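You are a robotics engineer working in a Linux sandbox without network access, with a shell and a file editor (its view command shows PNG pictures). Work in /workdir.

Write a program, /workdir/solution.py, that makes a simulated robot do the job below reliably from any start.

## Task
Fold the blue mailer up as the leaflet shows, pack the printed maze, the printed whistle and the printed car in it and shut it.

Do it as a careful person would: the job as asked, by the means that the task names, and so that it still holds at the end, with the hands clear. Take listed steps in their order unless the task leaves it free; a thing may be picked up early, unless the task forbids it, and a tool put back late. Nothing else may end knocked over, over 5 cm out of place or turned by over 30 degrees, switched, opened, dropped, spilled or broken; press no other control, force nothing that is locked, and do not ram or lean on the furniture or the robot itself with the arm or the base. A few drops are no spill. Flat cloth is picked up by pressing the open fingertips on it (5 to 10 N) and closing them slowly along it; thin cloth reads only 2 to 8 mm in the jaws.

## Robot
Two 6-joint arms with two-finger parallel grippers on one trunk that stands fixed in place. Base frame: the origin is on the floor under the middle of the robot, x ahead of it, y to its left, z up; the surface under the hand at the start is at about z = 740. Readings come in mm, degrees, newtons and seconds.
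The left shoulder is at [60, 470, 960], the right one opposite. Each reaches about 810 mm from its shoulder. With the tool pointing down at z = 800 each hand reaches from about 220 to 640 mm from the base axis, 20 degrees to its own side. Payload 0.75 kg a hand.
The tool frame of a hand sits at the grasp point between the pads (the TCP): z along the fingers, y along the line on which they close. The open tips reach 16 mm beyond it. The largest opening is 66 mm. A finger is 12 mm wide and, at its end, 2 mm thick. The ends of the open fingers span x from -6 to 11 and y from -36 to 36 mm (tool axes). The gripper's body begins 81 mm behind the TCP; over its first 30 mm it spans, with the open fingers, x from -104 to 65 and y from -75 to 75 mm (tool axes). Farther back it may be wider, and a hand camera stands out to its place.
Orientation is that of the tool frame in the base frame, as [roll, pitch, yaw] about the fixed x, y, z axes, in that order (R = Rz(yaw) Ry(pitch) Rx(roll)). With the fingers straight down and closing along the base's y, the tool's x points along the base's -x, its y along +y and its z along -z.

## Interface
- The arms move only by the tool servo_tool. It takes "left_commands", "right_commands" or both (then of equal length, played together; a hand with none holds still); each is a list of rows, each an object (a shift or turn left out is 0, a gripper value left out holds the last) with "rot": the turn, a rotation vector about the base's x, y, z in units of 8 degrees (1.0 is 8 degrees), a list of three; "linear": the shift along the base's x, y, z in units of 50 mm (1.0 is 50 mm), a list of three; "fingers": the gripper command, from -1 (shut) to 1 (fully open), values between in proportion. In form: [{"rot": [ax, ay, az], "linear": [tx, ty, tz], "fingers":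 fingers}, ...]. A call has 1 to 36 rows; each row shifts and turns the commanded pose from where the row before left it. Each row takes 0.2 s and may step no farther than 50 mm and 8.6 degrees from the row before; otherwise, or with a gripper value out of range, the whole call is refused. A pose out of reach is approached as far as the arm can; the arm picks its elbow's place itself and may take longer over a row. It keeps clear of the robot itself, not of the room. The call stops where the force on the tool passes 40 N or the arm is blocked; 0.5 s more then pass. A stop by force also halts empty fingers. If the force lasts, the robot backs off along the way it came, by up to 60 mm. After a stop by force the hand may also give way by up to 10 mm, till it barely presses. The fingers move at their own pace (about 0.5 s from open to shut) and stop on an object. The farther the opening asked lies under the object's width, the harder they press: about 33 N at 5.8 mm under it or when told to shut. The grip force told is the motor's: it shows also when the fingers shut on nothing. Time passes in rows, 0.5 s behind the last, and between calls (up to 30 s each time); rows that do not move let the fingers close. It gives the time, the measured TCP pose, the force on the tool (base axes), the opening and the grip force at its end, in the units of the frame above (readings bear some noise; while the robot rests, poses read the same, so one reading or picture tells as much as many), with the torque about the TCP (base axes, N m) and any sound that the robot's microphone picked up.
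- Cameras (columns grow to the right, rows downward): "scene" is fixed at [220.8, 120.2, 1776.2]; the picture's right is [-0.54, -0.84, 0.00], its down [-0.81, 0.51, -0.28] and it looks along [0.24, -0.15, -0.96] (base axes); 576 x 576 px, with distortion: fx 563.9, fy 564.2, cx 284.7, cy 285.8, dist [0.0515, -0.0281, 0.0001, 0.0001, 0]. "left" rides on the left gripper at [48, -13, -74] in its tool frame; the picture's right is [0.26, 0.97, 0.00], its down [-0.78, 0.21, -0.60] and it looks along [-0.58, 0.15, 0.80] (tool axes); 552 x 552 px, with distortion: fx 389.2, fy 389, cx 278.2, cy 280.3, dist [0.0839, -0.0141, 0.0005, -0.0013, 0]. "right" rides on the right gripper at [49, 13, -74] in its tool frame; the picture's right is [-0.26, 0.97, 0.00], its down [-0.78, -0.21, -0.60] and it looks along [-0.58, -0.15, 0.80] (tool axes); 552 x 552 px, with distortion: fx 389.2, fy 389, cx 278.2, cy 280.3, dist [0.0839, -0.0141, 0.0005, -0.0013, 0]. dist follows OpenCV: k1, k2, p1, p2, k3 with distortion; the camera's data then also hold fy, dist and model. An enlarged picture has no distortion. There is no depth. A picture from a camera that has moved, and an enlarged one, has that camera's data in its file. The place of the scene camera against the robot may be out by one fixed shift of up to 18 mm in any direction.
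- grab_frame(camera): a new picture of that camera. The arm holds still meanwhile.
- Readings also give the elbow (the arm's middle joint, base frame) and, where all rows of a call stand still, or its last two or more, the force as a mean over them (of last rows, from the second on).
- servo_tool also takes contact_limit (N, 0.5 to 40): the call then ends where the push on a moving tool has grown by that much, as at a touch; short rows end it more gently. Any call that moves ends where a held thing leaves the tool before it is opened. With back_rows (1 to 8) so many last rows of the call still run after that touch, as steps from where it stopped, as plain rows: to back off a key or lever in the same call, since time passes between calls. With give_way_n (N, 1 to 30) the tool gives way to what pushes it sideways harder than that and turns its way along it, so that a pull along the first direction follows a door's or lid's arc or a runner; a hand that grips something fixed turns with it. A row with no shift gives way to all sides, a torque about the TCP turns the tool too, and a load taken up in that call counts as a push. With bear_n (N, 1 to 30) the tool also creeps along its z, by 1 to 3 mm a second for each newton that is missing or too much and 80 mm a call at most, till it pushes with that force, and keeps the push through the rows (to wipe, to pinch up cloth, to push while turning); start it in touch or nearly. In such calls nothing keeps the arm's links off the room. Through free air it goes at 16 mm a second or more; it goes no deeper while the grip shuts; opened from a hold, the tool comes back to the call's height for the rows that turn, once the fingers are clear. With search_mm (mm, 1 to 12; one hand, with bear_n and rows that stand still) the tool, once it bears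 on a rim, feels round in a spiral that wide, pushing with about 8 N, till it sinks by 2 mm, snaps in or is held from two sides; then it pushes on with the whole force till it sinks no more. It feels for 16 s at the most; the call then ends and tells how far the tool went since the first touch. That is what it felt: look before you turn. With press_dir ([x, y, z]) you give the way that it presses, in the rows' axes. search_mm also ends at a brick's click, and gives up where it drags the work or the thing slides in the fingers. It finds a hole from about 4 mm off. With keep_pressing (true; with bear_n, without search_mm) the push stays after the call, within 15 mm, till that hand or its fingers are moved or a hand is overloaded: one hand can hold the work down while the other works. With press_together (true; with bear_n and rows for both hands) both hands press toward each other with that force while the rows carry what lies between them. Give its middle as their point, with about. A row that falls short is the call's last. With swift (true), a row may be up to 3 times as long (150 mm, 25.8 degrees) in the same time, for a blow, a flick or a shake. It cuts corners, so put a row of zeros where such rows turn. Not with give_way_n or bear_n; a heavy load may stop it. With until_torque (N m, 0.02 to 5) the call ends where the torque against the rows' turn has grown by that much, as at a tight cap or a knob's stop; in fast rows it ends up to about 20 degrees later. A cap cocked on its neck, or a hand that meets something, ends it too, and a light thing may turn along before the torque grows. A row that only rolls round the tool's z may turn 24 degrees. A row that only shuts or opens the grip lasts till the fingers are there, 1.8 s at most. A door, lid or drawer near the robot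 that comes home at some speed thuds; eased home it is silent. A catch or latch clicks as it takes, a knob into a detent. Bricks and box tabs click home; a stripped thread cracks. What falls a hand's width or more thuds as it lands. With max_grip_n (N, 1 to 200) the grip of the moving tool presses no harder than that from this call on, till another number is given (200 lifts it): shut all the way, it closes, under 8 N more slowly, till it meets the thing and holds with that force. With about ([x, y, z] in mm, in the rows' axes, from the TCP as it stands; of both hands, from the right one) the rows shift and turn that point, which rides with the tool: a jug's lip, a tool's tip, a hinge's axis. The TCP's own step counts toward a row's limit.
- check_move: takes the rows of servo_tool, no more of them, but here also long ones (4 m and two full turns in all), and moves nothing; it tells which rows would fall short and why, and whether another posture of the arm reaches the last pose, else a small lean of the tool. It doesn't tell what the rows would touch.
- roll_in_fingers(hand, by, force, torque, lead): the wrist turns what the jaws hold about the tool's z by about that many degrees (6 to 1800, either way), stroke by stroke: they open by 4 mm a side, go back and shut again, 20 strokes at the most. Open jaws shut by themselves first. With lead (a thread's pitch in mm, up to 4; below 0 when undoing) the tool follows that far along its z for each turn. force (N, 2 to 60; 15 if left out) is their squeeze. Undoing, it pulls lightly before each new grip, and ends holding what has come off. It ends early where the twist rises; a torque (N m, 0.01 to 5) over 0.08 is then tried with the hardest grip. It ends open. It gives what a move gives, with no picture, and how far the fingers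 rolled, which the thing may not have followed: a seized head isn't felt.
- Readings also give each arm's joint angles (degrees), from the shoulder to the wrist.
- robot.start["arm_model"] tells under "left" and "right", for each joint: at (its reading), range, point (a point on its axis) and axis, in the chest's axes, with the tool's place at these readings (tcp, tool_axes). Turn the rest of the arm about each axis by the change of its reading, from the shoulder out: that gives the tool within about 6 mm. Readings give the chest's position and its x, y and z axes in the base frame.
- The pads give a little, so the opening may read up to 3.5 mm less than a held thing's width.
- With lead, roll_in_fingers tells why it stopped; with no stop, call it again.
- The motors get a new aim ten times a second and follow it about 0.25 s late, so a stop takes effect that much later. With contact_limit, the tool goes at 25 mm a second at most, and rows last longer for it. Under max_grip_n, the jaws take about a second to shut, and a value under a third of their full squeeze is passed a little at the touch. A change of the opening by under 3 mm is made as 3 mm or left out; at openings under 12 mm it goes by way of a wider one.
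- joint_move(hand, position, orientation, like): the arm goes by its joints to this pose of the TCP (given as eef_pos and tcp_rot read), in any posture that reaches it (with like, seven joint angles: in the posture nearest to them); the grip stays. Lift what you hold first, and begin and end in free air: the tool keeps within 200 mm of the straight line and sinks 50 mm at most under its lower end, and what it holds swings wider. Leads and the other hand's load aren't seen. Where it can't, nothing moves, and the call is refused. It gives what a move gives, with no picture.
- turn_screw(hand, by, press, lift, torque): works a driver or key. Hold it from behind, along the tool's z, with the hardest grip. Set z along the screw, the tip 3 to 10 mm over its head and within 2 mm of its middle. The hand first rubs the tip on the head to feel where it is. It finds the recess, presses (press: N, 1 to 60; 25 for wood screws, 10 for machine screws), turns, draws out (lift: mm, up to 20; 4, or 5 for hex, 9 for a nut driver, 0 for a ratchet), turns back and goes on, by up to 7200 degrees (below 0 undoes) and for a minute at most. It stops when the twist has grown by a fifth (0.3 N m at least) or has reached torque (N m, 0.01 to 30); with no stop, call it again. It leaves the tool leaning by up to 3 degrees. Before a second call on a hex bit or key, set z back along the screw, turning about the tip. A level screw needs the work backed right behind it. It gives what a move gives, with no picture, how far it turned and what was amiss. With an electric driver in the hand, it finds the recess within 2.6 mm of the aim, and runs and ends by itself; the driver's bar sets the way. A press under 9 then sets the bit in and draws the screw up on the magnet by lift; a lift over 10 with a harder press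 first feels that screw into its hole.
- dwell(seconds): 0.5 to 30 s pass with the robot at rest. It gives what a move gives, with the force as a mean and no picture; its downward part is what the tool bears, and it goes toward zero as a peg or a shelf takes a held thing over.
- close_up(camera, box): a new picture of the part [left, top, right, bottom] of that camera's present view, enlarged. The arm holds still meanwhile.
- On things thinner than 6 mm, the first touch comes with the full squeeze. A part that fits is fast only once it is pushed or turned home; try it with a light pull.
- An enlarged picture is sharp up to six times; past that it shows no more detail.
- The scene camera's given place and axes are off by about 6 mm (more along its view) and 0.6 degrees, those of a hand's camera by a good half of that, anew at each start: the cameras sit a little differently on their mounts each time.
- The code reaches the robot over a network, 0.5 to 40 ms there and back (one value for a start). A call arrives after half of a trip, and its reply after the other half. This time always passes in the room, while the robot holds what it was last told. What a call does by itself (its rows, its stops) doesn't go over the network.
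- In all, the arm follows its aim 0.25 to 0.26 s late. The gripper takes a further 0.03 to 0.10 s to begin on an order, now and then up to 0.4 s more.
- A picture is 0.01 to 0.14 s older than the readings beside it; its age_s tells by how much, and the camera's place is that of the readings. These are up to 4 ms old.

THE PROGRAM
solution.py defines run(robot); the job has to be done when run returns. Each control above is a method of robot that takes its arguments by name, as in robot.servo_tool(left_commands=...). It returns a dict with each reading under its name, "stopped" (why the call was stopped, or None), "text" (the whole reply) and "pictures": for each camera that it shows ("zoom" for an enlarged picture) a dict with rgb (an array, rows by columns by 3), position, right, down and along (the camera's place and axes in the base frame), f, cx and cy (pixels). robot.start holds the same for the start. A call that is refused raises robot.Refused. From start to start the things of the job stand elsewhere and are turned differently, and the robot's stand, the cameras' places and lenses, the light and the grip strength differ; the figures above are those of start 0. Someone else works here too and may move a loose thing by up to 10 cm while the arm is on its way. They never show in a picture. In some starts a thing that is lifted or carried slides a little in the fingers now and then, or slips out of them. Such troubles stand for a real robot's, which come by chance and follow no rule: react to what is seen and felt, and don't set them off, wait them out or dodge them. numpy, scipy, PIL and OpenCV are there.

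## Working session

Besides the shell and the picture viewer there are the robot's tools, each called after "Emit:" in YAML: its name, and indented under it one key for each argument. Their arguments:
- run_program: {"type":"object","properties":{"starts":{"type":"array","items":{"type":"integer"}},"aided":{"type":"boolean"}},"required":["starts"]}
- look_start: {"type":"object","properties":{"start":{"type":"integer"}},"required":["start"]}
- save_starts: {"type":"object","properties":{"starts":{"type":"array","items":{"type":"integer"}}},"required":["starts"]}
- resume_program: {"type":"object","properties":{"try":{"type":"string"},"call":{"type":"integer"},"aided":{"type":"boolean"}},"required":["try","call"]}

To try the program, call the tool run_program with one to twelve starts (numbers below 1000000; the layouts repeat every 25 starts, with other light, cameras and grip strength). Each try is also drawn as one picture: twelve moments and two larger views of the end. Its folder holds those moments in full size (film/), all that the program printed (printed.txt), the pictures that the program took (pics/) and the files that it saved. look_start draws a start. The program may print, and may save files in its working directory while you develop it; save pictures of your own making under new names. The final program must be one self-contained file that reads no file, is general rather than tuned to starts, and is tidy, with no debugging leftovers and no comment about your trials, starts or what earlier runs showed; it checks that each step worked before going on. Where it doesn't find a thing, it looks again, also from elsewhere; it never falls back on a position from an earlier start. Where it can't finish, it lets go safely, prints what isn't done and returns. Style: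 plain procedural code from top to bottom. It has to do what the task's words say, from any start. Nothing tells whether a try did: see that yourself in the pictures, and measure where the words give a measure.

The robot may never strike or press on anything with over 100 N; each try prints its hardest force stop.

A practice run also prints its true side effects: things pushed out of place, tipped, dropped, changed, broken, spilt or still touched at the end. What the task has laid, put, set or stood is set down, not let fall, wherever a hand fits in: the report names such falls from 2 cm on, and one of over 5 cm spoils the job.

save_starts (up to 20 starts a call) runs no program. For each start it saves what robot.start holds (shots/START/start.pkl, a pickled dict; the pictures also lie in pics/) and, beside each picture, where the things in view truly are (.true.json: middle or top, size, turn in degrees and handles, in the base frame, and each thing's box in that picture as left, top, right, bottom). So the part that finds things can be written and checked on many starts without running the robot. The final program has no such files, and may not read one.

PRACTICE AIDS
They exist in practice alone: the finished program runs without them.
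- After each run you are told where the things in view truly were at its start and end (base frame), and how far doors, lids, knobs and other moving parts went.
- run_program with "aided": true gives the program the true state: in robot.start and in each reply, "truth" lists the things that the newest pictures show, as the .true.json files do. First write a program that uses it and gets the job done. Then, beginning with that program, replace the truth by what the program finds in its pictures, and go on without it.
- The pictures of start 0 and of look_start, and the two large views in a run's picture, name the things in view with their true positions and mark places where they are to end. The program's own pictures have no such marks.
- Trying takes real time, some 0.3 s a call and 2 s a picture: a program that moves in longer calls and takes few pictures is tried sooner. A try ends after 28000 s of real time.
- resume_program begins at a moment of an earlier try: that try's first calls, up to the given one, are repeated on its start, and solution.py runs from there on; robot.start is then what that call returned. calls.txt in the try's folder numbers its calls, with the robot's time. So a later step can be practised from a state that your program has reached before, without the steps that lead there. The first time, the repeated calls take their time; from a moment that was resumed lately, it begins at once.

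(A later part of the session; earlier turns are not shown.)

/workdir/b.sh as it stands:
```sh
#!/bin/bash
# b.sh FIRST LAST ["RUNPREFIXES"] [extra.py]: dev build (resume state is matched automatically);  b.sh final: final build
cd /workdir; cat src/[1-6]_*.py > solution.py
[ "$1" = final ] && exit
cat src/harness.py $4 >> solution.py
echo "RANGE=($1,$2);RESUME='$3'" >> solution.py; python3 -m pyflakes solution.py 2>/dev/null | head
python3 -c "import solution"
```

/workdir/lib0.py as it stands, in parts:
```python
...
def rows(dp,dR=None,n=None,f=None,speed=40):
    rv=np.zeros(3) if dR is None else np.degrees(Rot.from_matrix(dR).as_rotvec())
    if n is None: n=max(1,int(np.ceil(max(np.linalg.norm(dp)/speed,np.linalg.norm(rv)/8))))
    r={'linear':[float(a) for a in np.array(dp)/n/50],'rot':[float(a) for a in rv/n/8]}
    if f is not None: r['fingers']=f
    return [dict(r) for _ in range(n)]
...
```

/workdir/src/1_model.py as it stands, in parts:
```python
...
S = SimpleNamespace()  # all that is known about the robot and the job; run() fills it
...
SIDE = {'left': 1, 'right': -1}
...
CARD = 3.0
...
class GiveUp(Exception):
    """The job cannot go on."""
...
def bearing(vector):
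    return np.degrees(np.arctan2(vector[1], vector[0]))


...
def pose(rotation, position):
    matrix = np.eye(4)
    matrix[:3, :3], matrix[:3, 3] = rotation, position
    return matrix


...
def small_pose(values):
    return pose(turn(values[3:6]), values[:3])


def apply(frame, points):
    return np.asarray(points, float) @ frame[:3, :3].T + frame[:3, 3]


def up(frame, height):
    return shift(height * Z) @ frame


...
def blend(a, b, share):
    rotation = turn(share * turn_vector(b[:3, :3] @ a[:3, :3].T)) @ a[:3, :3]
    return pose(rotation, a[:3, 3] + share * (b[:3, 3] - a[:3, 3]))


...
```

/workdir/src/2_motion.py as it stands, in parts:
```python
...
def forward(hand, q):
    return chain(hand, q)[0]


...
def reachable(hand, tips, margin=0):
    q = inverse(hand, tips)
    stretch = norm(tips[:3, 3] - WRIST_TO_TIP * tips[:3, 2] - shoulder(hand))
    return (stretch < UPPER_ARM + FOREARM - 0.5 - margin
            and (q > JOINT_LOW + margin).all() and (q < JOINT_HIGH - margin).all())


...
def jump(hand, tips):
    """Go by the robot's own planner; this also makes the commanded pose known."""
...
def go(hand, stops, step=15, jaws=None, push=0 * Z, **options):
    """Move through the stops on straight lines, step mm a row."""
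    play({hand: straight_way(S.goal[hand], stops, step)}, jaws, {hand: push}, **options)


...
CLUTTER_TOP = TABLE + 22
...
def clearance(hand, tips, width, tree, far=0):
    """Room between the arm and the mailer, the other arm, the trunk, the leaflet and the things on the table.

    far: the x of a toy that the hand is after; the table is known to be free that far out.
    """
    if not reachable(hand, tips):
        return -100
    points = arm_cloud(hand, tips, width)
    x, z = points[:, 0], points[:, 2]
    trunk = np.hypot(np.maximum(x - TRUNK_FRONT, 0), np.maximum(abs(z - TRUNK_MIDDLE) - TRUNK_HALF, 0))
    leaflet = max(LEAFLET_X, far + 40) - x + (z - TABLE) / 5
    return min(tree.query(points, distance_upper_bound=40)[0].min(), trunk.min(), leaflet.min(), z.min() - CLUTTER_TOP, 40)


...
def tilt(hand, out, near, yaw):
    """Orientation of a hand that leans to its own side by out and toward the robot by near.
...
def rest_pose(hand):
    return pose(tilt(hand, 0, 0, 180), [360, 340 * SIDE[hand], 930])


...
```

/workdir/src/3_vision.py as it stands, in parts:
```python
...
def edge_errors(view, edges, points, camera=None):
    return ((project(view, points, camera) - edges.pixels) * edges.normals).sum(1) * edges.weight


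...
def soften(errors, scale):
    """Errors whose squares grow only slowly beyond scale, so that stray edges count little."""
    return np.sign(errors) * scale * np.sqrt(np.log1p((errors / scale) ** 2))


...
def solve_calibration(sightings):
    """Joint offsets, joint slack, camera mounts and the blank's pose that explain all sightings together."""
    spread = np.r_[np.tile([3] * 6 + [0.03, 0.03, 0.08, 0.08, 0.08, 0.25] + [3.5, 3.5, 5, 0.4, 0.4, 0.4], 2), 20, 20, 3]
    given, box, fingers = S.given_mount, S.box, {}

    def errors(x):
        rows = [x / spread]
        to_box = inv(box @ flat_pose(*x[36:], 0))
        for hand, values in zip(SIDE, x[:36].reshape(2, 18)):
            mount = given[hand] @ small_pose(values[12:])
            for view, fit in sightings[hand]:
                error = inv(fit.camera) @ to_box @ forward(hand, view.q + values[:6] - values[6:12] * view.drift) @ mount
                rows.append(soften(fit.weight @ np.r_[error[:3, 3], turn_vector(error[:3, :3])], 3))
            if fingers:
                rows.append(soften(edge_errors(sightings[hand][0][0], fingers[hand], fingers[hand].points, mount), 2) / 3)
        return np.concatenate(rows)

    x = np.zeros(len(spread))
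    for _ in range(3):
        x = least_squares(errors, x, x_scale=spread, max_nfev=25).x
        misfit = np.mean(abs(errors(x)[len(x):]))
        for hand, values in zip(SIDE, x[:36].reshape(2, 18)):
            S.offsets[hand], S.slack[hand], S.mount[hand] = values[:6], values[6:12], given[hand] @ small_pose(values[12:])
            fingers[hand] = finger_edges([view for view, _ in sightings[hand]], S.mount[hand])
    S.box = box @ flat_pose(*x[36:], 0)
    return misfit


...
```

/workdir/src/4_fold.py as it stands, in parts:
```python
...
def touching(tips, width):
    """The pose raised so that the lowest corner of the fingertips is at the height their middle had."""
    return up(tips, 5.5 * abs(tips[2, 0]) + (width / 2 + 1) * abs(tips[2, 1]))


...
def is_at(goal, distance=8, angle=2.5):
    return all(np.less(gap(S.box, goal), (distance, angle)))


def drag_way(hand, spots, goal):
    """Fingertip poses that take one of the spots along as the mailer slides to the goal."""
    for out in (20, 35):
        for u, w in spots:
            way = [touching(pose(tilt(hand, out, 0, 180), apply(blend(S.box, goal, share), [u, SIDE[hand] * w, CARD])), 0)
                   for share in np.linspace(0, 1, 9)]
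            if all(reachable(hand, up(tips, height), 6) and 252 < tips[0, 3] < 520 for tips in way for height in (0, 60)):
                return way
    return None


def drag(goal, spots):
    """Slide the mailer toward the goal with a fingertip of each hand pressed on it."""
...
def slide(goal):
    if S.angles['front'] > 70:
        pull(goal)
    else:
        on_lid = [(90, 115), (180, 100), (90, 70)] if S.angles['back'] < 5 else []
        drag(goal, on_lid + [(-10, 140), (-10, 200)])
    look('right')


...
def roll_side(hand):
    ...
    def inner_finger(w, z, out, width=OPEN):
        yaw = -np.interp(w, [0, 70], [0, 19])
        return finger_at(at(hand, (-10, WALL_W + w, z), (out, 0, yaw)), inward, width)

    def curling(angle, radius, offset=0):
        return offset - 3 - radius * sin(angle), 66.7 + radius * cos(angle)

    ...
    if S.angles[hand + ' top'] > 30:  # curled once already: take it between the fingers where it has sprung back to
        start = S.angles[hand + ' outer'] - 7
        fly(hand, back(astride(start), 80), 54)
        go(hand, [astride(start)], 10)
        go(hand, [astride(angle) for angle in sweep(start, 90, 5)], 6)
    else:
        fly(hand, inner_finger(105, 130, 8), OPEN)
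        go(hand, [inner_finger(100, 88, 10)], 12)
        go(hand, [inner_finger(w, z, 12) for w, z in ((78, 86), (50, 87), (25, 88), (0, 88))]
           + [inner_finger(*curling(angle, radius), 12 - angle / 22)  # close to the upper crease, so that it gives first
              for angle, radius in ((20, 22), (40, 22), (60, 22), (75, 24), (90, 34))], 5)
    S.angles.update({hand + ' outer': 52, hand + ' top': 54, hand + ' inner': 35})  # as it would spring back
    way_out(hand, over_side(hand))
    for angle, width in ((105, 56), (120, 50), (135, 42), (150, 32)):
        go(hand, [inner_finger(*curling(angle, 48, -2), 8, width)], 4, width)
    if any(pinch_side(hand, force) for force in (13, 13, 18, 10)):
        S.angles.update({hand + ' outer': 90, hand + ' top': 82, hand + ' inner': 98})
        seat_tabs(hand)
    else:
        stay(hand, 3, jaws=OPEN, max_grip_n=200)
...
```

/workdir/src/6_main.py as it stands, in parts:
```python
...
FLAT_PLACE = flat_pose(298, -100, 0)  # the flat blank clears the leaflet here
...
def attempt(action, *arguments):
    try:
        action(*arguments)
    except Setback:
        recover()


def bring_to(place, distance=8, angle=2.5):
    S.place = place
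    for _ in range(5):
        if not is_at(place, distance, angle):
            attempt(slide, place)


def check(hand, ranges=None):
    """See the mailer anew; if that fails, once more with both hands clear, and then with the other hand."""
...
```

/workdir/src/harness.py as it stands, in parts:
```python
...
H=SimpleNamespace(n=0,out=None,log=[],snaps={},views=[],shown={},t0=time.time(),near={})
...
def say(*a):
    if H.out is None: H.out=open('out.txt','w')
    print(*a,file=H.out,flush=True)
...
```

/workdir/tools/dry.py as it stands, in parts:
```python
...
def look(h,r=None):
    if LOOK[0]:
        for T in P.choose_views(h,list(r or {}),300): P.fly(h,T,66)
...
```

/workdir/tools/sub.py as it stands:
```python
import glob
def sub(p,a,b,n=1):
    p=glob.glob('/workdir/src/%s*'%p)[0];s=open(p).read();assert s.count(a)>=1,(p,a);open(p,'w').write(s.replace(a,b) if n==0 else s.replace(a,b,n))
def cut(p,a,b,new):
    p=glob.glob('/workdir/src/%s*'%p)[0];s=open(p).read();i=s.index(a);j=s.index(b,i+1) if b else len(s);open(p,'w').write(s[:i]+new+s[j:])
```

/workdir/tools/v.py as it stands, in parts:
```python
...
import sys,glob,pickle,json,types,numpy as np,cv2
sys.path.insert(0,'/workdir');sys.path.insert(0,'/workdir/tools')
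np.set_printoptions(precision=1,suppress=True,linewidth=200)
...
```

```bash
cd /workdir && cat src/5_toys.py src/6_main.py src/harness.py
```

```text
# ---------------------------------------------------------------- the toys

TOY_WIDTH = {'car': 26, 'whistle': 26, 'maze': 44}  # between the jaws
TOY_SLOT = {'maze': (12, 0), 'whistle': (12, 53), 'car': (12, -53)}  # (u, v) in the box, in the order of packing
WAITING_SPOTS = [(455, 350), (535, 350), (375, 350), (530, 270)]  # on the table, clear of the folding
SURVEY_SPOTS = [(490, 220), (370, 270), (560, 120), (470, 340), (300, 150), (420, 60), (300, -100), (520, -60)]
PACKING_LEAN = 20


def toy_masks(view):
    """The pixels of each toy, by its colour against that of the wood."""
    red, green, blue = np.moveaxis(np.log(view.rgb + 6), 2, 0)
    wood = (view.tone < 0.1) & (view.rgb[..., 0] > 90)
    greenness, blueness = (channel - red - np.median(np.r_[(channel - red)[wood], [usual] * 500])
                           for channel, usual in ((green, -0.25), (blue, -0.7)))
    lit = view.rgb.max(2) > 30
    return {'car': lit & (greenness < -0.35), 'whistle': lit & (greenness > 0.42) & (green > blue + 0.2),
            'maze': lit & (greenness - blueness > 0.18) & (abs(greenness) < 0.22)}


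def toys_in(view):
    """Each toy in view: the point to grip it by, the bearing of its length, and its footprint."""
    grid = np.moveaxis(np.mgrid[150:720, -400:460, 0:1][..., 0], 0, -1) + (TABLE + 11) * Z
    pixels = project(view, grid).astype(np.float32)
    pixels[(grid - view.camera[:3, 3]) @ view.camera[:3, 2] < 40] = -9
    toys = {}
    for name, mask in toy_masks(view).items():
        plan = cv2.remap(mask.astype(np.uint8), pixels[..., 0], pixels[..., 1], cv2.INTER_NEAREST)
        plan = cv2.morphologyEx(cv2.morphologyEx(plan, cv2.MORPH_CLOSE, np.ones((5, 5))), cv2.MORPH_OPEN, np.ones((4, 4)))
        outlines = [outline for outline in cv2.findContours(plan, cv2.RETR_EXTERNAL, cv2.CHAIN_APPROX_NONE)[0]
                    if 300 < cv2.contourArea(outline) < 4500]
        if not outlines:
            continue
        outline = max(outlines, key=cv2.contourArea)
        points = grid[outline[:, 0, 1], outline[:, 0, 0], :2].astype(np.float32)
        middle, size, heading = cv2.minAreaRect(points)
        heading += 90 * (size[1] > size[0])
        if name == 'whistle':
            depth = cv2.distanceTransform(cv2.drawContours(0 * plan, [outline], 0, 1, -1), cv2.DIST_L2, 5)
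            middle = grid[depth > depth.max() - 1.5].mean(0)[:2]
            heading = bearing(points[norm(points - middle, axis=1) > 24].sum(0)
                              - middle * (norm(points - middle, axis=1) > 24).sum())
        toys[name] = SimpleNamespace(place=np.array(middle), heading=heading, outline=points[::3], size=sorted(size))
    return toys


def look_down(spot, distance):
    """Note the toys that the left hand's camera sees from above a spot."""
    tree = obstacles('left')
    for higher in (0, 60, 120, 180):
        for out, near, yaw in ((0, 24, -10), (10, 24, 0), (0, 24, -35), (25, 10, 60), (10, 0, 180)):
            tips = view_pose('left', np.r_[spot, TABLE], (out, near, yaw), distance + higher)
            if reachable('left', tips, 5) and clearance('left', tips, OPEN, tree) > 20:
                fly('left', tips, OPEN)
                seen = toys_in(hand_view('left'))
                S.toys.update(seen)
                return seen
    return {}


def find_toy(name):
    """See a toy from right above: where it was last seen, or else wherever a search finds it."""
    for spot in ([S.toys[name].place] if name in S.toys else []) + SURVEY_SPOTS:
        distance = 240 if name in S.toys else 400
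        for _ in range(4):
            toy = look_down(spot, distance).get(name)
            if toy is None:
                S.toys.pop(name, None)
                break
            if distance < 300 and norm(toy.place - spot) < 20:
                return toy
            spot, distance = toy.place, 240
    raise GiveUp(f'the {name} was not found')


def toy_grip(place, heading, lean, floor=0):
    """The left hand on a toy, jaws across the heading, leaning back along it."""
    rotation = turn(heading * Z) @ tilt('left', 0, lean, 0)
    return back(pose(rotation, np.r_[place, TABLE + floor + 10]), -5 / cos(lean))


def grips(name, toy, leans, askew):
    """The ways to take a toy, as (heading, lean), that the arm reaches with room to spare; the roomiest first."""
    tree, found = obstacles('left'), []
    others = [other.outline for key, other in S.toys.items() if key != name]
    neighbours = cKDTree(np.concatenate(others + [np.zeros((1, 2))]))
    for heading in [toy.heading + a + b for a in range(0, 360, 90 if name == 'maze' else 180) for b in askew]:
        for lean in leans:
            tips = toy_grip(toy.place, heading, lean)
            fingers = apply(tips, np.outer([-1, 1], (TOY_WIDTH[name] / 2 + 11) * V))[:, :2]
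            room = min(neighbours.query(fingers)[0].min() + 2, 16, clearance('left', tips, None, tree, toy.place[0]))
            if room > 6 and all(reachable('left', up(tips, height), 4) for height in (0, 50)):
                found.append((abs(lean) / 20 + abs(inverse('left', tips)[5] + 100) / 100 - room, heading, lean))
    return [(heading, lean) for _, heading, lean in sorted(found)]


def take(name, tips):
    """Grip a toy and lift it just over the others."""
    fly('left', up(tips, 50), TOY_WIDTH[name] + 16, tips[0, 3])
    go('left', [up(tips, 12)], 12)
    go('left', [tips], 4)
    stay('left', jaws=0)
    stay('left')
    S.carrying, S.trail['left'] = True, [tips]
    go('left', [up(tips, 32)], 8)
    check_grip(name)


def check_grip(name):
    if opening('left') < 10:
        raise Setback(f'the {name} is not in the fingers')


def set_down(name, tips, approach):
    """Lower a toy till it rests, open the fingers and leave along the approach."""
    check_grip(name)
    S.carrying, S.toys[name].place = False, tips[:2, 3]
    way_out('left', approach)
    go('left', [blend(tips, approach, 10 / gap(tips, approach)[0])], 10)
    go('left', [up(tips, -1.5)], 3)
    stay('left', 3, jaws=min(max(opening('left'), TOY_WIDTH[name]) + 11, OPEN))
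    go('left', [approach], 12)


def put_back():
    """Return a toy that is still in the fingers to where it was taken from."""
    if S.carrying:
        S.carrying = False
        if opening('left') > 10:
            retreat('left')
        way_out('left', back(S.goal['left'], 50))


def is_waiting(name):
    """Whether a toy lies clear of the folding, in a way that it can be packed from."""
    toy = S.toys[name]
    return toy.place[1] > (250 if toy.place[0] > 470 else 315) and bool(grips(name, toy, [PACKING_LEAN], [0]))


def set_aside(name):
    """Move a toy to a free waiting spot, turned for packing."""
    toy = find_toy(name)
    if is_waiting(name):
        return
    spots = [spot for spot in WAITING_SPOTS
             if all(norm(other.place - spot) > 68 for key, other in S.toys.items() if key != name)]
    for heading, lean in grips(name, toy, (0, 20, -20, -35, -45), (0, 25, -25, 50, -50) if name == 'whistle' else [0]):
        start = toy_grip(toy.place, heading, lean)
        turns = (25 - toy.heading + np.arange(-720, 721, 90 if name == 'maze' else 180))
        for spot, twist in ((spot, twist) for spot in spots for twist in sorted(turns, key=abs)[:2]):
            end = toy_grip(spot, heading + twist, lean)
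            way = [toy_grip(toy.place + share * (spot - toy.place), heading + share * twist, lean)
                   for share in np.linspace(0, 1, 16)]
            if is_free([up(tips, 32) for tips in way] + [end], toy.place[0]):
                take(name, start)
                go('left', [up(tips, 32) for tips in way[1:]], 20)
                set_down(name, end, up(end, 55))
                find_toy(name)
                return
    raise Setback(f'no way to move the {name}')


def is_free(way, far=0):
    """Whether the left hand can follow a way without its wrist winding up or its body meeting anything."""
    tree, rolls = obstacles('left'), [inverse('left', tips)[5] for tips in way]
    return abs(np.diff(rolls)).max() < 90 and all(clearance('left', tips, None, tree, far) > 6 for tips in way)


def is_packed(name):
    if name not in S.toys:
        return False
    outline = apply(inv(S.box), np.c_[S.toys[name].outline, np.full(len(S.toys[name].outline), TABLE)])
    return bool((abs(outline[:, :2]).max(0) < (60, 86)).all())


def pack(name):
    """Carry a toy low over the table to the tray, lift it over the left wall and set it on the floor."""
    let_go()
    park('right')
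    toy = find_toy(name)
    if is_packed(name):
        return
    if not is_waiting(name):
        set_aside(name)
        return
    heading, lean = grips(name, toy, [PACKING_LEAN], [0])[0]
    u, v = TOY_SLOT[name]
    u -= 8 * cos(heading - toy.heading) * (name == 'whistle')
    ahead = bearing(S.box[:2, 0])
    slot = toy_grip(apply(S.box, [u, v, 0])[:2], ahead, lean, CARD + abs(v) / 15)
    slot[:3, :3] = turn(in_base('left', v * 0.27 * U)) @ slot[:3, :3]  # lean away from the near side wall
    over = up(toy_grip(apply(S.box, [0, 0.6 * v, 0])[:2], ahead, lean), HEIGHT + 26)
    beside = toy_grip(apply(S.box, [-10, 165, 0])[:2], ahead, lean)
    entry = back(slot, 65)
    take(name, toy_grip(toy.place, heading, lean))
    play({'left': joint_way('left', S.goal['left'], [up(toy_grip((410, 290), ahead + 10, lean), 34)])})
    go('left', [up(beside, 32)], 25)
    check_grip(name)
    go('left', [up(beside, HEIGHT + 26), over, entry], 25)
    set_down(name, slot, entry)
    go('left', [up(entry, 45)], 12)
    find_toy(name)


# ---------------------------------------------------------------- the job

FLAT_PLACE = flat_pose(298, -100, 0)  # the flat blank clears the leaflet here
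WORK_PLACE = flat_pose(395, -100, 0)  # here the hands have room in front of the mailer
PACKING_PLACE = flat_pose(395, -15, 0)  # here the left hand reaches into it


def recover():
    """Bring both hands out of the work, empty, to where they rest."""
    with suppress(Setback):
        put_back()
    for hand in sorted(SIDE, key=lambda hand: hand == S.holder):
        for leave in (release, retreat, park):
            with suppress(Setback):
                leave(hand)


def release(hand):
    if S.reading[hand + '_gripper_force'] > 5 and opening(hand) > 1:
        stay(hand, 3, jaws=min(opening(hand) + 20, OPEN), max_grip_n=200)


def attempt(action, *arguments):
    try:
        action(*arguments)
    except Setback:
        recover()


def bring_to(place, distance=8, angle=2.5):
    S.place = place
    for _ in range(5):
        if not is_at(place, distance, angle):
            attempt(slide, place)


def check(hand, ranges=None):
    """See the mailer anew; if that fails, once more with both hands clear, and then with the other hand."""
    for looking in (hand, hand, OTHER[hand]):
        try:
            return look(looking, ranges)
        except Setback:
            recover()
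    raise GiveUp('the mailer is not to be seen')


def work(what, done, action, hand=None, ranges=None, tries=4):
    """Repeat an action until the pictures show its result. hand looks at the mailer after each go."""
    for _ in range(tries):
        if done():
            return
        if S.place is not None:
            bring_to(S.place, 14, 4)
        attempt(action)
        if hand:
            check(hand, ranges)
    if not done():
        raise GiveUp(what)


def bent(name, least):
    return lambda: S.angles[name] >= least


def begin(robot):
    S.robot, S.reading = robot, robot.start
    S.offsets, S.slack, S.drift = ({hand: np.zeros(6) for hand in SIDE} for _ in range(3))
    S.given_mount = {hand: inv(read_pose(hand)) @ camera_pose(robot.start['pictures'][hand]) for hand in SIDE}
    S.mount = dict(S.given_mount)
    S.command, S.goal, S.push, S.trail, S.bare_view, S.toys, S.peaks = ({} for _ in range(7))
    S.unsure, S.goes = set(), Counter()
    S.angles = dict.fromkeys(NAMES[1:], 0.0)
    S.holder = S.hold = S.place = None
    S.clicks, S.carrying = 0, False
    for hand in SIDE:
        jump(hand, rest_pose(hand))


def clear_table():
    for name in TOY_WIDTH:
        work(f'the {name} could not be moved out of the way', lambda: name in S.toys and is_waiting(name),
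             lambda: set_aside(name), tries=5)
    park('left')


def place_blank():
    check('right')
    bring_to(FLAT_PLACE)


def start_back_wall():
    def action():
        if S.angles['right wing'] > 14:
            lift_lid()
        else:
            pry_wing()

    work('the back wall could not be raised', bent('back', 28), action, 'right',
         {'back': (0, 70), 'right wing': (-5, 45)}, tries=12)
    bring_to(WORK_PLACE)


def raise_back_wall():
    work('the back wall does not stand', bent('back', 84), fold_back, 'right',
         {'back': (30, 110), 'right back ear': (-35, 15), 'left back ear': (-35, 15)})


def raise_front_wall():
    def action():
        if S.angles['front'] > 8:
            lift_front()
        else:
            pry_front()

    work('the front wall could not be raised', bent('front', 28), action, 'right', {'front': (0, 70)}, tries=12)
    work('the front wall does not stand', bent('front', 84), fold_front, 'right',
         {'front': (20, 110), 'right front ear': (-35, 15), 'left front ear': (-35, 15)})


def fold_ears(hand):
    for end in ('back', 'front'):
        name = f'{hand} {end} ear'
        work(f'the {name} is not folded in', bent(name, 72), lambda: fold_ear(hand, end), hand,
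             {end: (65, 100), name: (-30, 120)})


def side_bend(hand):
    return sum(S.angles[hand + ' ' + part] for part in ('outer', 'top', 'inner'))


def fold_side(hand):
    outer, clicks = hand + ' outer', S.clicks

    def start():
        if side_bend(hand) > 10:
            lift_side(hand)
        else:
            pry_side(hand)

    def finish():
        if S.angles[outer] < 80:
            roll_side(hand)
        else:
            latch_side(hand)

    def latched():
        return S.angles[outer] >= 80 and S.clicks >= clicks + 2 and S.goes[hand, 'latch'] > 0

    if hand == 'left':
        for end in ('back', 'front'):
            work(f'the {end} wall leans out', bent(end, 84), lambda: straighten(end), hand, {end: (65, 100)})
    else:
        work('the right wing is in the way', lambda: S.angles['right wing'] < 4, lambda: flatten_wing(hand), hand,
             {'right wing': (-25, 30)})
    work(f'the {hand} side could not be raised', bent(outer, 30), start, hand,
         {outer: (0, 100), hand + ' inner': (-5, 110)}, tries=12)
    work(f'the tabs of the {hand} side did not click home', latched, finish, hand, {outer: (30, 100)}, tries=7)


def pack_toys():
    bring_to(PACKING_PLACE)
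    for name in TOY_SLOT:
        work(f'the {name} is not packed', lambda: is_packed(name), lambda: pack(name), tries=6)
    check('left')


def fold_lid_flaps():
    work('the tuck flap is not folded', bent('tuck', 52), fold_tuck, 'right', {'tuck': (0, 100)})
    for hand in ('right', 'left'):
        work(f'the {hand} wing is not folded', bent(hand + ' wing', 88), lambda: fold_wing(hand), hand,
             {hand + ' wing': (-10, 120)})


def shut_lid():
    def action():
        if S.angles['back'] + S.angles['lid'] > 155:
            reseat_lid()
        else:
            close_lid()

    work('the lid stays open', lambda: S.angles['back'] + S.angles['lid'] >= 175, action, 'right',
         {'lid': (0, 98), 'tuck': (0, 120)}, tries=3)
    park('right')
    if S.angles['tuck'] < 60:
        raise GiveUp('the tuck flap is not inside')


STEPS = [('find the mailer', calibrate),
         ('clear room for it', clear_table),
         ('lay it straight', place_blank),
         ('start the back wall', start_back_wall),
         ('raise the back wall', raise_back_wall),
         ('raise the front wall', raise_front_wall),
         ('fold the right ears in', lambda: fold_ears('right')),
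         ('fold the left ears in', lambda: fold_ears('left')),
         ('roll the left side in', lambda: fold_side('left')),
         ('roll the right side in', lambda: fold_side('right')),
         ('pack the toys', pack_toys),
         ('fold the flaps of the lid', fold_lid_flaps),
         ('shut the lid', shut_lid)]


def run(robot):
    begin(robot)
    for number, (_, step) in enumerate(STEPS):
        try:
            step()
        except (GiveUp, Setback) as reason:
            recover()
            print(f'Stopped because {reason}. Not done:', ', '.join(name for name, _ in STEPS[number:]))
            return
    print('The mailer is folded, packed and shut.')


# ======== dev harness
import sys,pickle,copy,time,traceback;sys.path.insert(0,'/workdir')
import dev as _d
np.set_printoptions(precision=1,suppress=True,linewidth=220)
H=SimpleNamespace(n=0,out=None,log=[],snaps={},views=[],shown={},t0=time.time(),near={})
_d.S.update(truth={},n=0)
def say(*a):
    if H.out is None: H.out=open('out.txt','w')
    print(*a,file=H.out,flush=True)
def _short(n):
    p=n.split()
    if p[0] not in SIDE: return n
    return {'front ear':'earF','back ear':'earB'}.get(' '.join(p[1:]),p[1])+p[0][0].upper()
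def _truth():
    if 'blue mailer' not in _d.S['truth']: return None,{}
    A=_d.ang();return _d.box(),{n:A.get(_short(n),0) for n in NAMES[1:]}
_call=call
def call(control,**k):
    o=_call(control,**k);H.n+=1;_d.S['n']=H.n;_d.note(o);B,A=_truth()
    if o.get('heard'): say('   ',H.n,'heard',o['heard'])
    if o.get('stopped'): say('   ',H.n,'STOP',o['stopped'],[f.name for f in traceback.extract_stack() if f.name not in('call','play','go')][-2:])
    hs=[h for h in SIDE if h+'_commands' in k]
    H.log.append(dict(n=H.n,name=control,by=[f.name for f in traceback.extract_stack()[:-1] if f.name not in('call','play','go','stay','<lambda>','wrapped','dwell')][-1],hands=hs,rows=len(k[hs[0]+'_commands']) if hs else 0,B=B,A=A,
        read={a:b for a,b in S.reading.items() if a not in('pictures','truth','arm_model')},goal=dict(S.goal),cmd=dict(S.command),drift=dict(S.drift),off=dict(S.offsets),true={h:true_pose(h) for h in SIDE},box=getattr(S,'box',None),
        toys={a[8:]:(t['centre'],t.get('yaw'),t.get('tilt')) for a,t in _d.S['truth'].items() if a.startswith('printed')},age={a[12:]:H.n-t['n'] for a,t in _d.S['truth'].items()}))
    return o
_play=play
def play(ways,jaws=None,pushes=None,**k):
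    by=[f.name for f in traceback.extract_stack() if f.name not in('play','go','stay')][-1]
    if by!='fly' and hasattr(S,'box'):
        from coll import clear
        F={_short(n):T for n,T in zip(NAMES,panel_frames(S.box,_truth()[1] or S.angles))};bad={}
        for h,w in ways.items():
            for m in range(len(w)-1,-1,-3):
                g=OTHER[h];T=ways[g][min(m,len(ways[g])-1)] if g in ways else S.goal[g]
                if not reachable(h,w[m]): say('    UNREACHABLE',by,h,w[m][:3,3],inverse(h,w[m]));break
                for a,b in clear(h,inverse(h,w[m]),opening(h),inverse(g,T),opening(g),F).items():
                    if b<(8 if 'other' in a or 'trunk' in a else 4): bad[h[0]+'.'+a]=min(b,bad.get(h[0]+'.'+a,99))
        if bad: say('    close',H.n+1,by,' '.join('%s=%.0f'%kv for kv in bad.items()))
    return _play(ways,jaws,pushes,**k)
_track=track
def track(views,ranges):
    before=(S.box,dict(S.angles));t=time.time();ok=_track(views,ranges);B,A=_truth();q=fit_quality(views,S.box,S.angles);txt=''
    H.views.append(dict(n=H.n,ns=[v.n for v in views],before=before,ranges=ranges,cams=[v.camera for v in views],B=B,A=A,after=(S.box,dict(S.angles))))
    for n in NAMES[1:]:
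        a=S.angles[n];b=A.get(n,a)
        if abs(b-H.shown.get(n,0))>1.5 or abs(a-b)>3.5: txt+=' %s=%.0f'%(_short(n),a)+('(%.0f)'%b if abs(a-b)>1.5 else '');H.shown[n]=b
    e=' e%.0f,%.0f,%.1f'%(*(inv(B)@S.box)[:2,3],bearing((inv(B)@S.box)[:2,0])) if B is not None else ''
    say('  ',H.n,'see' if ok else 'LOST','%.2f'%q[0],'%.0f,%.0f,%.1f'%(*S.box[:2,3],bearing(S.box[:2,0]))+e+txt);return ok
_hv=hand_view
def hand_view(h):
    v=_hv(h);v.n=H.n;return v
def _wrap(name,after=None):
    f=globals()[name]
    def wrapped(*a,**k):
        n=H.n
        if after is None: H.snaps['c%d'%n]=_snap();say(n,name,*[x for x in a if isinstance(x,(str,int))])
        try: r=f(*a,**k)
        except Setback as e: say('    SETBACK',H.n,name,e);raise
        if after: after(r,*a)
        return r
    globals()[name]=wrapped
for _n in 'drag pull pry_wing lift_lid fold_back pry_front lift_front fold_front fold_ear straighten flatten_wing pry_side lift_side roll_side latch_side fold_tuck fold_wing close_lid reseat_lid set_aside pack recover'.split(): _wrap(_n)
_wrap('look',lambda *a:0)
_wrap('solve_calibration',lambda r,s:say('  cal misfit %.2f'%r,[len(v) for v in s.values()],*[S.offsets[h] for h in SIDE]))
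def _toy(r,name):
    t=_d.S['truth'].get('printed '+name);say('  ',H.n,name,r.place.round(),'%.0f'%r.heading,np.round(r.size),*([t['centre'],t['yaw'],t.get('tilt')] if t else []))
_wrap('find_toy',_toy)
def _snap():
    return (H.n,dict(copy.deepcopy({k:({a:b for a,b in v.items() if a not in('pictures','truth')} if k=='reading' else v) for k,v in vars(S).items() if k not in('robot','bare_view')}),bare_view=S.bare_view),copy.deepcopy(_d.S['truth']))
def run(robot):
    first,last=RANGE
    if RESUME:
        import glob
        f=lambda r:np.r_[r['left_eef_pos'],r['right_eef_pos'],r['left_joint angles'],r['right_joint angles'],r['clock']]
        C=[(norm(f(v[1]['reading'])-f(robot.start)),d,str(k),v) for p in RESUME.split() for d in glob.glob('/workdir/runs/%s*/snaps.pkl'%p) for k,v in pickle.load(open(d,'rb')).items()]
        m,d,k,(n,st,tr)=min(C,key=lambda c:c[:3]);say('resumed',d.split('/')[-2],k,'mismatch %.1f'%m)
        vars(S).update(dict(push={},unsure=set(),carrying=False,goes=Counter()));vars(S).update(st);S.given_mount=S.mount;S.robot=robot;H.n=n;_d.S.update(truth=tr,n=n);H.shown=dict(S.angles)
    else: _d.note(robot.start);begin(robot)
    try:
        for i in range(first,last+1):
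            H.snaps[i]=_snap()
            say('== step',i,'call',H.n,'t %.0f real %.0f'%(S.reading['clock'],time.time()-H.t0))
            if i<min(last,len(STEPS)): STEPS[i][1]()
        print('ok')
    except (GiveUp,Setback) as e: say('GIVEUP',e);print('Not done:',e)
    except Exception: say(traceback.format_exc()[-900:]);print('crash')
    finally:
        pickle.dump(H.snaps,open('snaps.pkl','wb'));pickle.dump(H.log,open('log.pkl','wb'));pickle.dump(H.views,open('views.pkl','wb'))
```

```bash
cd /workdir && ls runs/087_start43 runs/087_start43/film | head -40; grep -n "whistle\|SETBACK\|pack" runs/087_start43/out.txt | head -30; echo; sed -n 1,30p runs/087_start46/out.txt | cut -c1-200
```

```text
runs/087_start43:
calls.txt
film
film.png
log.pkl
out.txt
pics
printed.txt
snaps.pkl
solution.py
views.pkl

runs/087_start43/film:
00_0s.png
01_55s.png
02_114s.png
03_163s.png
04_234s.png
05_335s.png
06_522s.png
07_754s.png
08_939s.png
09_1103s.png
10_1365s.png
11_1544s.png
82:494 pack maze
85:513 pack whistle
86:   515 whistle [567. 253.] -62 [25. 52.] [565.0, 237.0, 748.0] -79.0 0
87:515 set_aside whistle
88:   517 whistle [567. 253.] -62 [25. 51.] [565.0, 237.0, 748.0] -79.0 0
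89:   530 whistle [536. 357.] 25 [25. 51.] [545.0, 354.0, 748.0] 8.0 0
90:530 pack whistle
91:   532 whistle [537. 357.] 25 [25. 51.] [545.0, 354.0, 748.0] 8.0 0
92:   548 whistle [402.  41.] -3 [26. 52.] [408.0, 33.0, 751.0] -20.0 0
93:548 pack car

== step 0 call 2 t 3 real 1
  cal misfit 0.73 [8, 8] [ 1.8  0.5 -0.5 -5.2 -0.3  3. ] [ 0.9 -0.1 -0.  -2.3  0.  -0.1]
== step 1 call 40 t 82 real 83
40 set_aside car
   44 car [522. 198.] 171 [24. 52.] [519.0, 197.0, 749.0] 172.0 0
    SETBACK 50 set_aside the car is not in the fingers
50 recover
52 set_aside car
   56 car [585. 163.] 173 [24. 52.] [582.0, 161.0, 749.0] 173.0 0
   69 car [452. 353.] 28 [24. 52.] [448.0, 351.0, 749.0] -152.0 0
69 set_aside whistle
   71 whistle [534. 128.] -58 [25. 51.] [535.0, 118.0, 748.0] -75.0 0
   84 whistle [379. 350.] 2 [25. 52.] [387.0, 346.0, 748.0] -15.0 0
84 set_aside maze
   86 maze [430. 279.] 119 [48. 48.] [426.0, 281.0, 748.0] -150.0 0
   99 maze [534. 350.] 115 [48. 48.] [530.0, 350.0, 748.0] -155.0 0
== step 2 call 100 t 183 real 124
   104 see 0.93 343,-199,22.2 e-1,1,0.4
104 drag
   123 see 0.94 301,-104,1.2 e-2,3,0.4
== step 3 call 123 t 222 real 146
123 pry_wing
   135 see 0.94 302,-104,1.0 e-1,3,0.2
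   148 see 0.92 301,-107,1.8 e-3,0,0.5 wingR=27
148 lift_lid
   161 see 0.91 302,-105,1.5 e-1,3,0.3
   171 see 0.90 304,-103,4.3 e-3,2,0.4 back=45
171 drag
   192 see 0.90 401,-102,0.4 e1,2,-0.1 back=42
== step 4 call 192 t 381 real 225
```

```bash
cd /workdir && grep -h "SETBACK\|GIVEUP\|LOST" runs/08[3-7]_*/out.txt | sed 's/[0-9]\+/N/g' | sort | uniq -c | sort -rn | head -20; echo; cat > /tmp/mv.py <<'E'
import pickle,glob,numpy as np,sys
for d in sorted(glob.glob('/workdir/runs/08[067]_*/log.pkl')+glob.glob('/workdir/runs/07[67]_*/log.pkl')):
    L=pickle.load(open(d,'rb'));ev=[]
    for a,b in zip(L,L[1:]):
        for k in a['toys']:
            if k in b['toys']:
                dd=np.linalg.norm(np.array(a['toys'][k][0])-b['toys'][k][0])
                if dd>8 and b['read']['left_gripper_force']<5 and a['read']['left_gripper_force']<5: ev.append('%s@%d(%s) %.0f'%(k,b['n'],b['by'],dd))
        if a['B'] is not None and b['B'] is not None:
            dd=np.linalg.norm(a['B'][:3,3]-b['B'][:3,3])
            if dd>12 and b['by'] not in('drag','pull'): ev.append('BOX@%d(%s) %.0f'%(b['n'],b['by'],dd))
    if ev: print(d.split('/')[-2],'; '.join(ev))
E
python3 /tmp/mv.py
```

```text
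      2     SETBACK N set_aside the maze is not in the fingers
      1     SETBACK N set_aside the car is not in the fingers

077_start9 whistle@485(fly) 20; whistle@486(take) 55
080_start14 BOX@388(retreat) 14
080_start15 BOX@477(retreat) 14
080_start17 BOX@482(fly) 15; BOX@650(retreat) 12; BOX@651(fly) 292
080_start19 BOX@538(retreat) 16
080_start20 BOX@416(retreat) 13; BOX@417(fly) 27
080_start21 BOX@653(retreat) 13; BOX@654(fly) 291
080_start22 BOX@675(retreat) 13; BOX@676(fly) 291
080_start23 BOX@656(fly) 300
080_start24 whistle@52(fly) 29; whistle@53(take) 34
086_start26 maze@77(fly) 23; maze@78(take) 60
086_start29 BOX@160(lift_lid) 14
086_start40 maze@75(fly) 8; maze@76(take) 59
087_start46 car@45(fly) 29; car@46(take) 44
```

```bash
cd /workdir && cat > /tmp/sl.py <<'E'
import pickle,glob,numpy as np,sys
from numpy.linalg import inv,norm
for d in sorted(glob.glob('/workdir/runs/08[067]_*/log.pkl')+glob.glob('/workdir/runs/07[67]_*/log.pkl')):
    L=pickle.load(open(d,'rb'));ev=[];cur=None
    for a in L:
        if a['by'] in('take','set_aside','pack','set_down') and a['read']['left_gripper_force']>5 and a['read']['left_width']>10:
            T=inv(a['true']['left'])
            rel={k:T[:3,:3]@np.array(v[0])+T[:3,3] for k,v in a['toys'].items()}
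            k=min(rel,key=lambda k:norm(rel[k]))
            if cur is None: cur=[k,rel[k],0,a['n'],0]
            cur[2]=max(cur[2],norm(rel[cur[0]]-cur[1]));cur[4]=max(cur[4],a['toys'][cur[0]][2] or 0)
        elif cur:
            if cur[2]>4.5: ev.append('%s@%d %.0f tilt%.0f'%(cur[0],cur[3],cur[2],cur[4]))
            cur=None
    if ev: print(d.split('/')[-2],'; '.join(ev))
E
python3 /tmp/sl.py; grep -h "STOP" runs/08[67]_*/out.txt | sed 's/[0-9]\+/N/g' | sort | uniq -c | sort -rn | head; grep -h "heard" runs/08[67]_*/out.txt | sed 's/[0-9]\+/N/g' | sort | uniq -c | sort -rn | head
```

```text
076_start0 whistle@54 12 tilt1; whistle@511 15 tilt14
076_start1 whistle@54 5 tilt1
076_start2 whistle@54 5 tilt9; whistle@480 6 tilt13
076_start4 whistle@41 11 tilt1; maze@56 7 tilt0; car@470 9 tilt14; whistle@488 6 tilt14; maze@506 7 tilt0
077_start12 whistle@54 10 tilt0; car@482 6 tilt14; whistle@500 5 tilt14; maze@518 6 tilt0
077_start5 whistle@41 7 tilt0
077_start7 whistle@54 7 tilt1
077_start8 whistle@54 5 tilt1
077_start9 whistle@54 10 tilt1
080_start14 whistle@55 5 tilt1
080_start16 whistle@55 6 tilt1; car@459 5 tilt14; maze@495 5 tilt1
080_start19 whistle@55 6 tilt1
080_start20 whistle@55 6 tilt3
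080_start23 whistle@55 7 tilt1
086_start25 whistle@63 12 tilt3; whistle@491 14 tilt14
086_start26 whistle@65 6 tilt1
086_start27 whistle@502 5 tilt14
086_start29 whistle@52 11 tilt1; maze@67 7 tilt0; car@527 8 tilt14; whistle@545 6 tilt14; maze@563 6 tilt1
086_start31 maze@80 5 tilt1
086_start32 whistle@65 7 tilt1
086_start33 whistle@63 6 tilt1
086_start34 whistle@65 9 tilt1
086_start37 whistle@65 12 tilt0; car@495 7 tilt14; maze@531 5 tilt1
087_start28 whistle@65 7 tilt0; maze@499 5 tilt2
087_start30 whistle@52 7 tilt1; car@520 5 tilt14
087_start41 whistle@63 7 tilt2; maze@506 5 tilt1; whistle@524 5 tilt14; car@542 5 tilt14
087_start43 whistle@521 7 tilt1
087_start44 whistle@65 6 tilt1; whistle@567 5 tilt15; car@585 5 tilt14
087_start45 whistle@65 5 tilt1
087_start46 whistle@75 5 tilt1; whistle@527 6 tilt14
087_start48 whistle@65 6 tilt1
     18     N STOP stopped in row N (left hand): the held thing left the tool; the commanded pose is now the measured one ['wrapped', 'roll_side']
     16     N STOP stopped in row N (right hand): the held thing left the tool; the commanded pose is now the measured one ['wrapped', 'roll_side']
      9     N STOP stopped in row N (left hand): the held thing left the tool; the commanded pose is now the measured one ['<genexpr>', 'pinch_side']
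      7     N STOP stopped in row N (right hand): the held thing left the tool; the commanded pose is now the measured one ['close_lid', 'press_lid']
     48     N heard click, click
```

```bash
cd /workdir && cp -r src /tmp/src_087 && cat > /tmp/t.py <<'E'
import sys; sys.path.insert(0,'/workdir/tools')
from sub import *
sub('2',"""    return min(tree.query(points, distance_upper_bound=40)[0].min(), trunk.min(), leaflet.min(), z.min() - CLUTTER_TOP, 40)
""","""    nearest = tree.query(points, distance_upper_bound=40)[0]
    return min(nearest.min(), trunk.min(), leaflet.min(), z.min() - CLUTTER_TOP, 40)
""")
sub('3',"""                error = inv(fit.camera) @ to_box @ forward(hand, view.q + values[:6] - values[6:12] * view.drift) @ mount
""","""                tips = forward(hand, view.q + values[:6] - values[6:12] * view.drift)
                error = inv(fit.camera) @ to_box @ tips @ mount
""")
sub('3',"""                rows.append(soften(edge_errors(sightings[hand][0][0], fingers[hand], fingers[hand].points, mount), 2) / 3)
""","""                view, edges = sightings[hand][0][0], fingers[hand]
                rows.append(soften(edge_errors(view, edges, edges.points, mount), 2) / 3)
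""")
sub('3',"""            S.offsets[hand], S.slack[hand], S.mount[hand] = values[:6], values[6:12], given[hand] @ small_pose(values[12:])
""","""            S.offsets[hand], S.slack[hand] = values[:6], values[6:12]
            S.mount[hand] = given[hand] @ small_pose(values[12:])
""")
sub('4',"""            way = [touching(pose(tilt(hand, out, 0, 180), apply(blend(S.box, goal, share), [u, SIDE[hand] * w, CARD])), 0)
                   for share in np.linspace(0, 1, 9)]
            if all(reachable(hand, up(tips, height), 6) and 252 < tips[0, 3] < 520 for tips in way for height in (0, 60)):
                return way
""","""            points = [apply(blend(S.box, goal, share), [u, SIDE[hand] * w, CARD]) for share in np.linspace(0, 1, 9)]
            way = [touching(pose(tilt(hand, out, 0, 180), point), 0) for point in points]
            if all(252 < tips[0, 3] < 520 and reachable(hand, tips, 6) and reachable(hand, up(tips, 60), 6)
                   for tips in way):
                return way
""")
sub('4',"""        go(hand, [inner_finger(w, z, 12) for w, z in ((78, 86), (50, 87), (25, 88), (0, 88))]
           + [inner_finger(*curling(angle, radius), 12 - angle / 22)  # close to the upper crease, so that it gives first
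              for angle, radius in ((20, 22), (40, 22), (60, 22), (75, 24), (90, 34))], 5)
""","""        raising = [inner_finger(w, z, 12) for w, z in ((78, 86), (50, 87), (25, 88), (0, 88))]
        curl = [inner_finger(*curling(angle, radius), 12 - angle / 22)  # near the upper crease, so that it gives first
                for angle, radius in ((20, 22), (40, 22), (60, 22), (75, 24), (90, 34))]
        go(hand, raising + curl, 5)
""")
sub('5',"""        plan = cv2.morphologyEx(cv2.morphologyEx(plan, cv2.MORPH_CLOSE, np.ones((5, 5))), cv2.MORPH_OPEN, np.ones((4, 4)))
""","""        plan = cv2.morphologyEx(plan, cv2.MORPH_CLOSE, np.ones((5, 5)))
        plan = cv2.morphologyEx(plan, cv2.MORPH_OPEN, np.ones((4, 4)))
""")
sub('5',"""            middle = grid[depth > depth.max() - 1.5].mean(0)[:2]
            heading = bearing(points[norm(points - middle, axis=1) > 24].sum(0)
                              - middle * (norm(points - middle, axis=1) > 24).sum())
""","""            middle = grid[depth > depth.max() - 1.5].mean(0)[:2]  # of its round body
            mouthpiece = points[norm(points - middle, axis=1) > 24]
            heading = bearing((mouthpiece - middle).sum(0))
""")
sub('4',"""        drag(goal, on_lid + [(-10, 140), (-10, 200)])
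    look('right')
""","""        drag(goal, on_lid + [(-10, 140), (-10, 200)])
""")
sub('6',"""def bring_to(place, distance=8, angle=2.5):
    S.place = place
    for _ in range(5):
        if not is_at(place, distance, angle):
            attempt(slide, place)


""","")
sub('6',"""def work(what,""","""def bring_to(place, distance=8, angle=2.5):
    \"\"\"Slide the mailer until it is seen to be at the place where the next steps are done.\"\"\"
    S.place = place
    for _ in range(5):
        if is_at(place, distance, angle):
            return
        attempt(slide, place)
        check('right')
    if not is_at(place, 30, 10):
        raise GiveUp('the mailer could not be slid into place')


def work(what,""")
sub('6',"""    S.clicks, S.carrying = 0, False
    for hand in SIDE:
        jump(hand, rest_pose(hand))
""","""    S.clicks, S.carrying = 0, False
    S.box = FLAT_PLACE
""") if False else None
E
python3 /tmp/t.py; awk 'length>120 {print FILENAME": "FNR": "length}' src/[1-6]*.py; ./b.sh 0 13; cat exp/x1.py | head -30; sed -n 1,200p runs/087_start28/out.txt | grep -n "step\|pack\|set_aside"
```

```text
def _pry(hand, hinge, outward, length, leaning, top, force, counter, first):
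    outward, root = in_base(hand, outward), at(hand, hinge, leaning)
    def edge(radius, angle=0, height=0):
        return finger_at(shift(radius * (cos(angle) * outward + sin(angle) * Z) + height * Z) @ root, outward)
    def toward_hinge(tips):
        return force * unit(root[:3, 3] - finger_at(tips, -outward)[:3, 3])
    fly(hand, edge(length + 8, 0, 45), OPEN)
    go(hand, [edge(length + 7, 0, 8)], 12)
    go(hand, [edge(length + 7)], 3)
    stay(hand, push=-5 * Z)
    root, length = up(root, settle(hand, -Z)), length - 2
    holder, weight = S.holder, S.push[S.holder]
    H.B0=_truth()[0]
    play({hand: straight_way(S.goal[hand], [edge(length)] * 3, 2), holder: [S.goal[holder]]},
         pushes={hand: lambda tips: -force * outward * np.clip(1 - gap(tips, edge(length))[0] / 8, 0, first) - Z,
                 holder: weight + counter * outward})
    H.B1=_truth()[0];H.F1=np.round(S.reading[holder+'_ft_force'])
    rising = np.r_[sweep(0, 4, 0.6), sweep(4, top, 5.5)]
    go(hand, [edge(length, angle) for angle in rising], 9, push=toward_hinge)
    H.B2=_truth()[0];H.F2=np.round(S.reading[holder+'_ft_force']);H.a=_truth()[1]['front']
    play({hand: [edge(length + 3, top)], holder: [S.goal[holder]]}, pushes={holder: weight})
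    go(hand, [edge(length + 17, top), edge(length + 30, top, 30)], 8)
def _dB(a,b): T=inv(a)@b;return np.r_[T[:2,3],bearing(T[:2,0])]
def _x():
    for rep in range(REPS):
      for force,counter,press in COMBO:
        HOLDS['mid floor']=HOLDS['mid floor'][:3]+(press,)
        bring_to(WORK_PLACE,10,3)
        try:
            let_go();hold('left','mid floor')
1:== step 0 call 2 t 3 real 1
3:== step 1 call 42 t 103 real 81
4:42 set_aside car
7:59 set_aside whistle
10:74 set_aside maze
13:== step 2 call 90 t 184 real 121
17:== step 3 call 113 t 222 real 143
26:== step 4 call 182 t 380 real 224
30:== step 5 call 203 t 447 real 263
39:== step 6 call 265 t 595 real 339
44:== step 7 call 286 t 680 real 387
50:== step 8 call 320 t 794 real 452
65:== step 9 call 400 t 975 real 567
79:== step 10 call 480 t 1150 real 684
82:492 pack maze
85:511 pack whistle
88:529 pack car
92:== step 11 call 551 t 1269 real 757
103:== step 12 call 607 t 1422 real 851
108:== step 13 call 634 t 1504 real 898
```

```bash
cd /workdir && cat > exp/x2.py <<'E'
# slip injection: open the jaws once in mid carry
import os
INJ={'28':('set_aside',None,0,0.5),'30':('pack','maze',0,0.7),'36':('pack','maze',2,0.25),'39':('pack','whistle',2,0.55),'41':('pack','maze',2,0.66),'42':('pack','car',2,0.5)}
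H.done=False;H.k=0
_play2=play
def play(ways,jaws=None,pushes=None,**k):
    st=traceback.extract_stack();by=[f.name for f in st if f.name not in('play','go','stay')][-1]
    where,toy,which,frac=INJ[os.getcwd().split('start')[-1]]
    if S.carrying and not H.done and by==where and (toy is None or toy==H.toy):
        H.k+=1
        if H.k==which+1:
            H.done=True;w=ways['left'];n=max(1,int(round(len(w)*frac)))
            say('DROP at',apply(inv(S.box),w[n-1][:3,3]))
            _play2({'left':w[:n]});_play2({'left':[w[n-1]]*3},66);_play2({'left':[w[n-1]]*3},0)
            return _play2({'left':w[n-1:]})
    return _play2(ways,jaws,pushes,**k)
_take=take
def take(name,tips):
    H.toy=name;_take(name,tips)
import os as _o
_run=run
def run(robot):
    global RANGE
    RANGE=(1,2) if INJ[os.getcwd().split('start')[-1]][0]=='set_aside' else (10,11)
    _run(robot)
E
./b.sh 10 11 "087" exp/x2.py; for s in 28 30 36 39 41 42; do grep -H "== step 1 \|== step 10 " runs/087_start$s/out.txt; done
```

```text
runs/087_start28/out.txt:== step 1 call 42 t 103 real 81
runs/087_start28/out.txt:== step 10 call 480 t 1150 real 684
runs/087_start30/out.txt:== step 1 call 42 t 106 real 89
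runs/087_start30/out.txt:== step 10 call 465 t 1138 real 677
runs/087_start36/out.txt:== step 1 call 42 t 106 real 86
runs/087_start36/out.txt:== step 10 call 489 t 1185 real 696
runs/087_start39/out.txt:== step 1 call 42 t 106 real 84
runs/087_start39/out.txt:== step 10 call 498 t 1190 real 692
runs/087_start41/out.txt:== step 1 call 40 t 86 real 83
runs/087_start41/out.txt:== step 10 call 486 t 1154 real 667
runs/087_start42/out.txt:== step 1 call 42 t 104 real 81
runs/087_start42/out.txt:== step 10 call 506 t 1206 real 712
```

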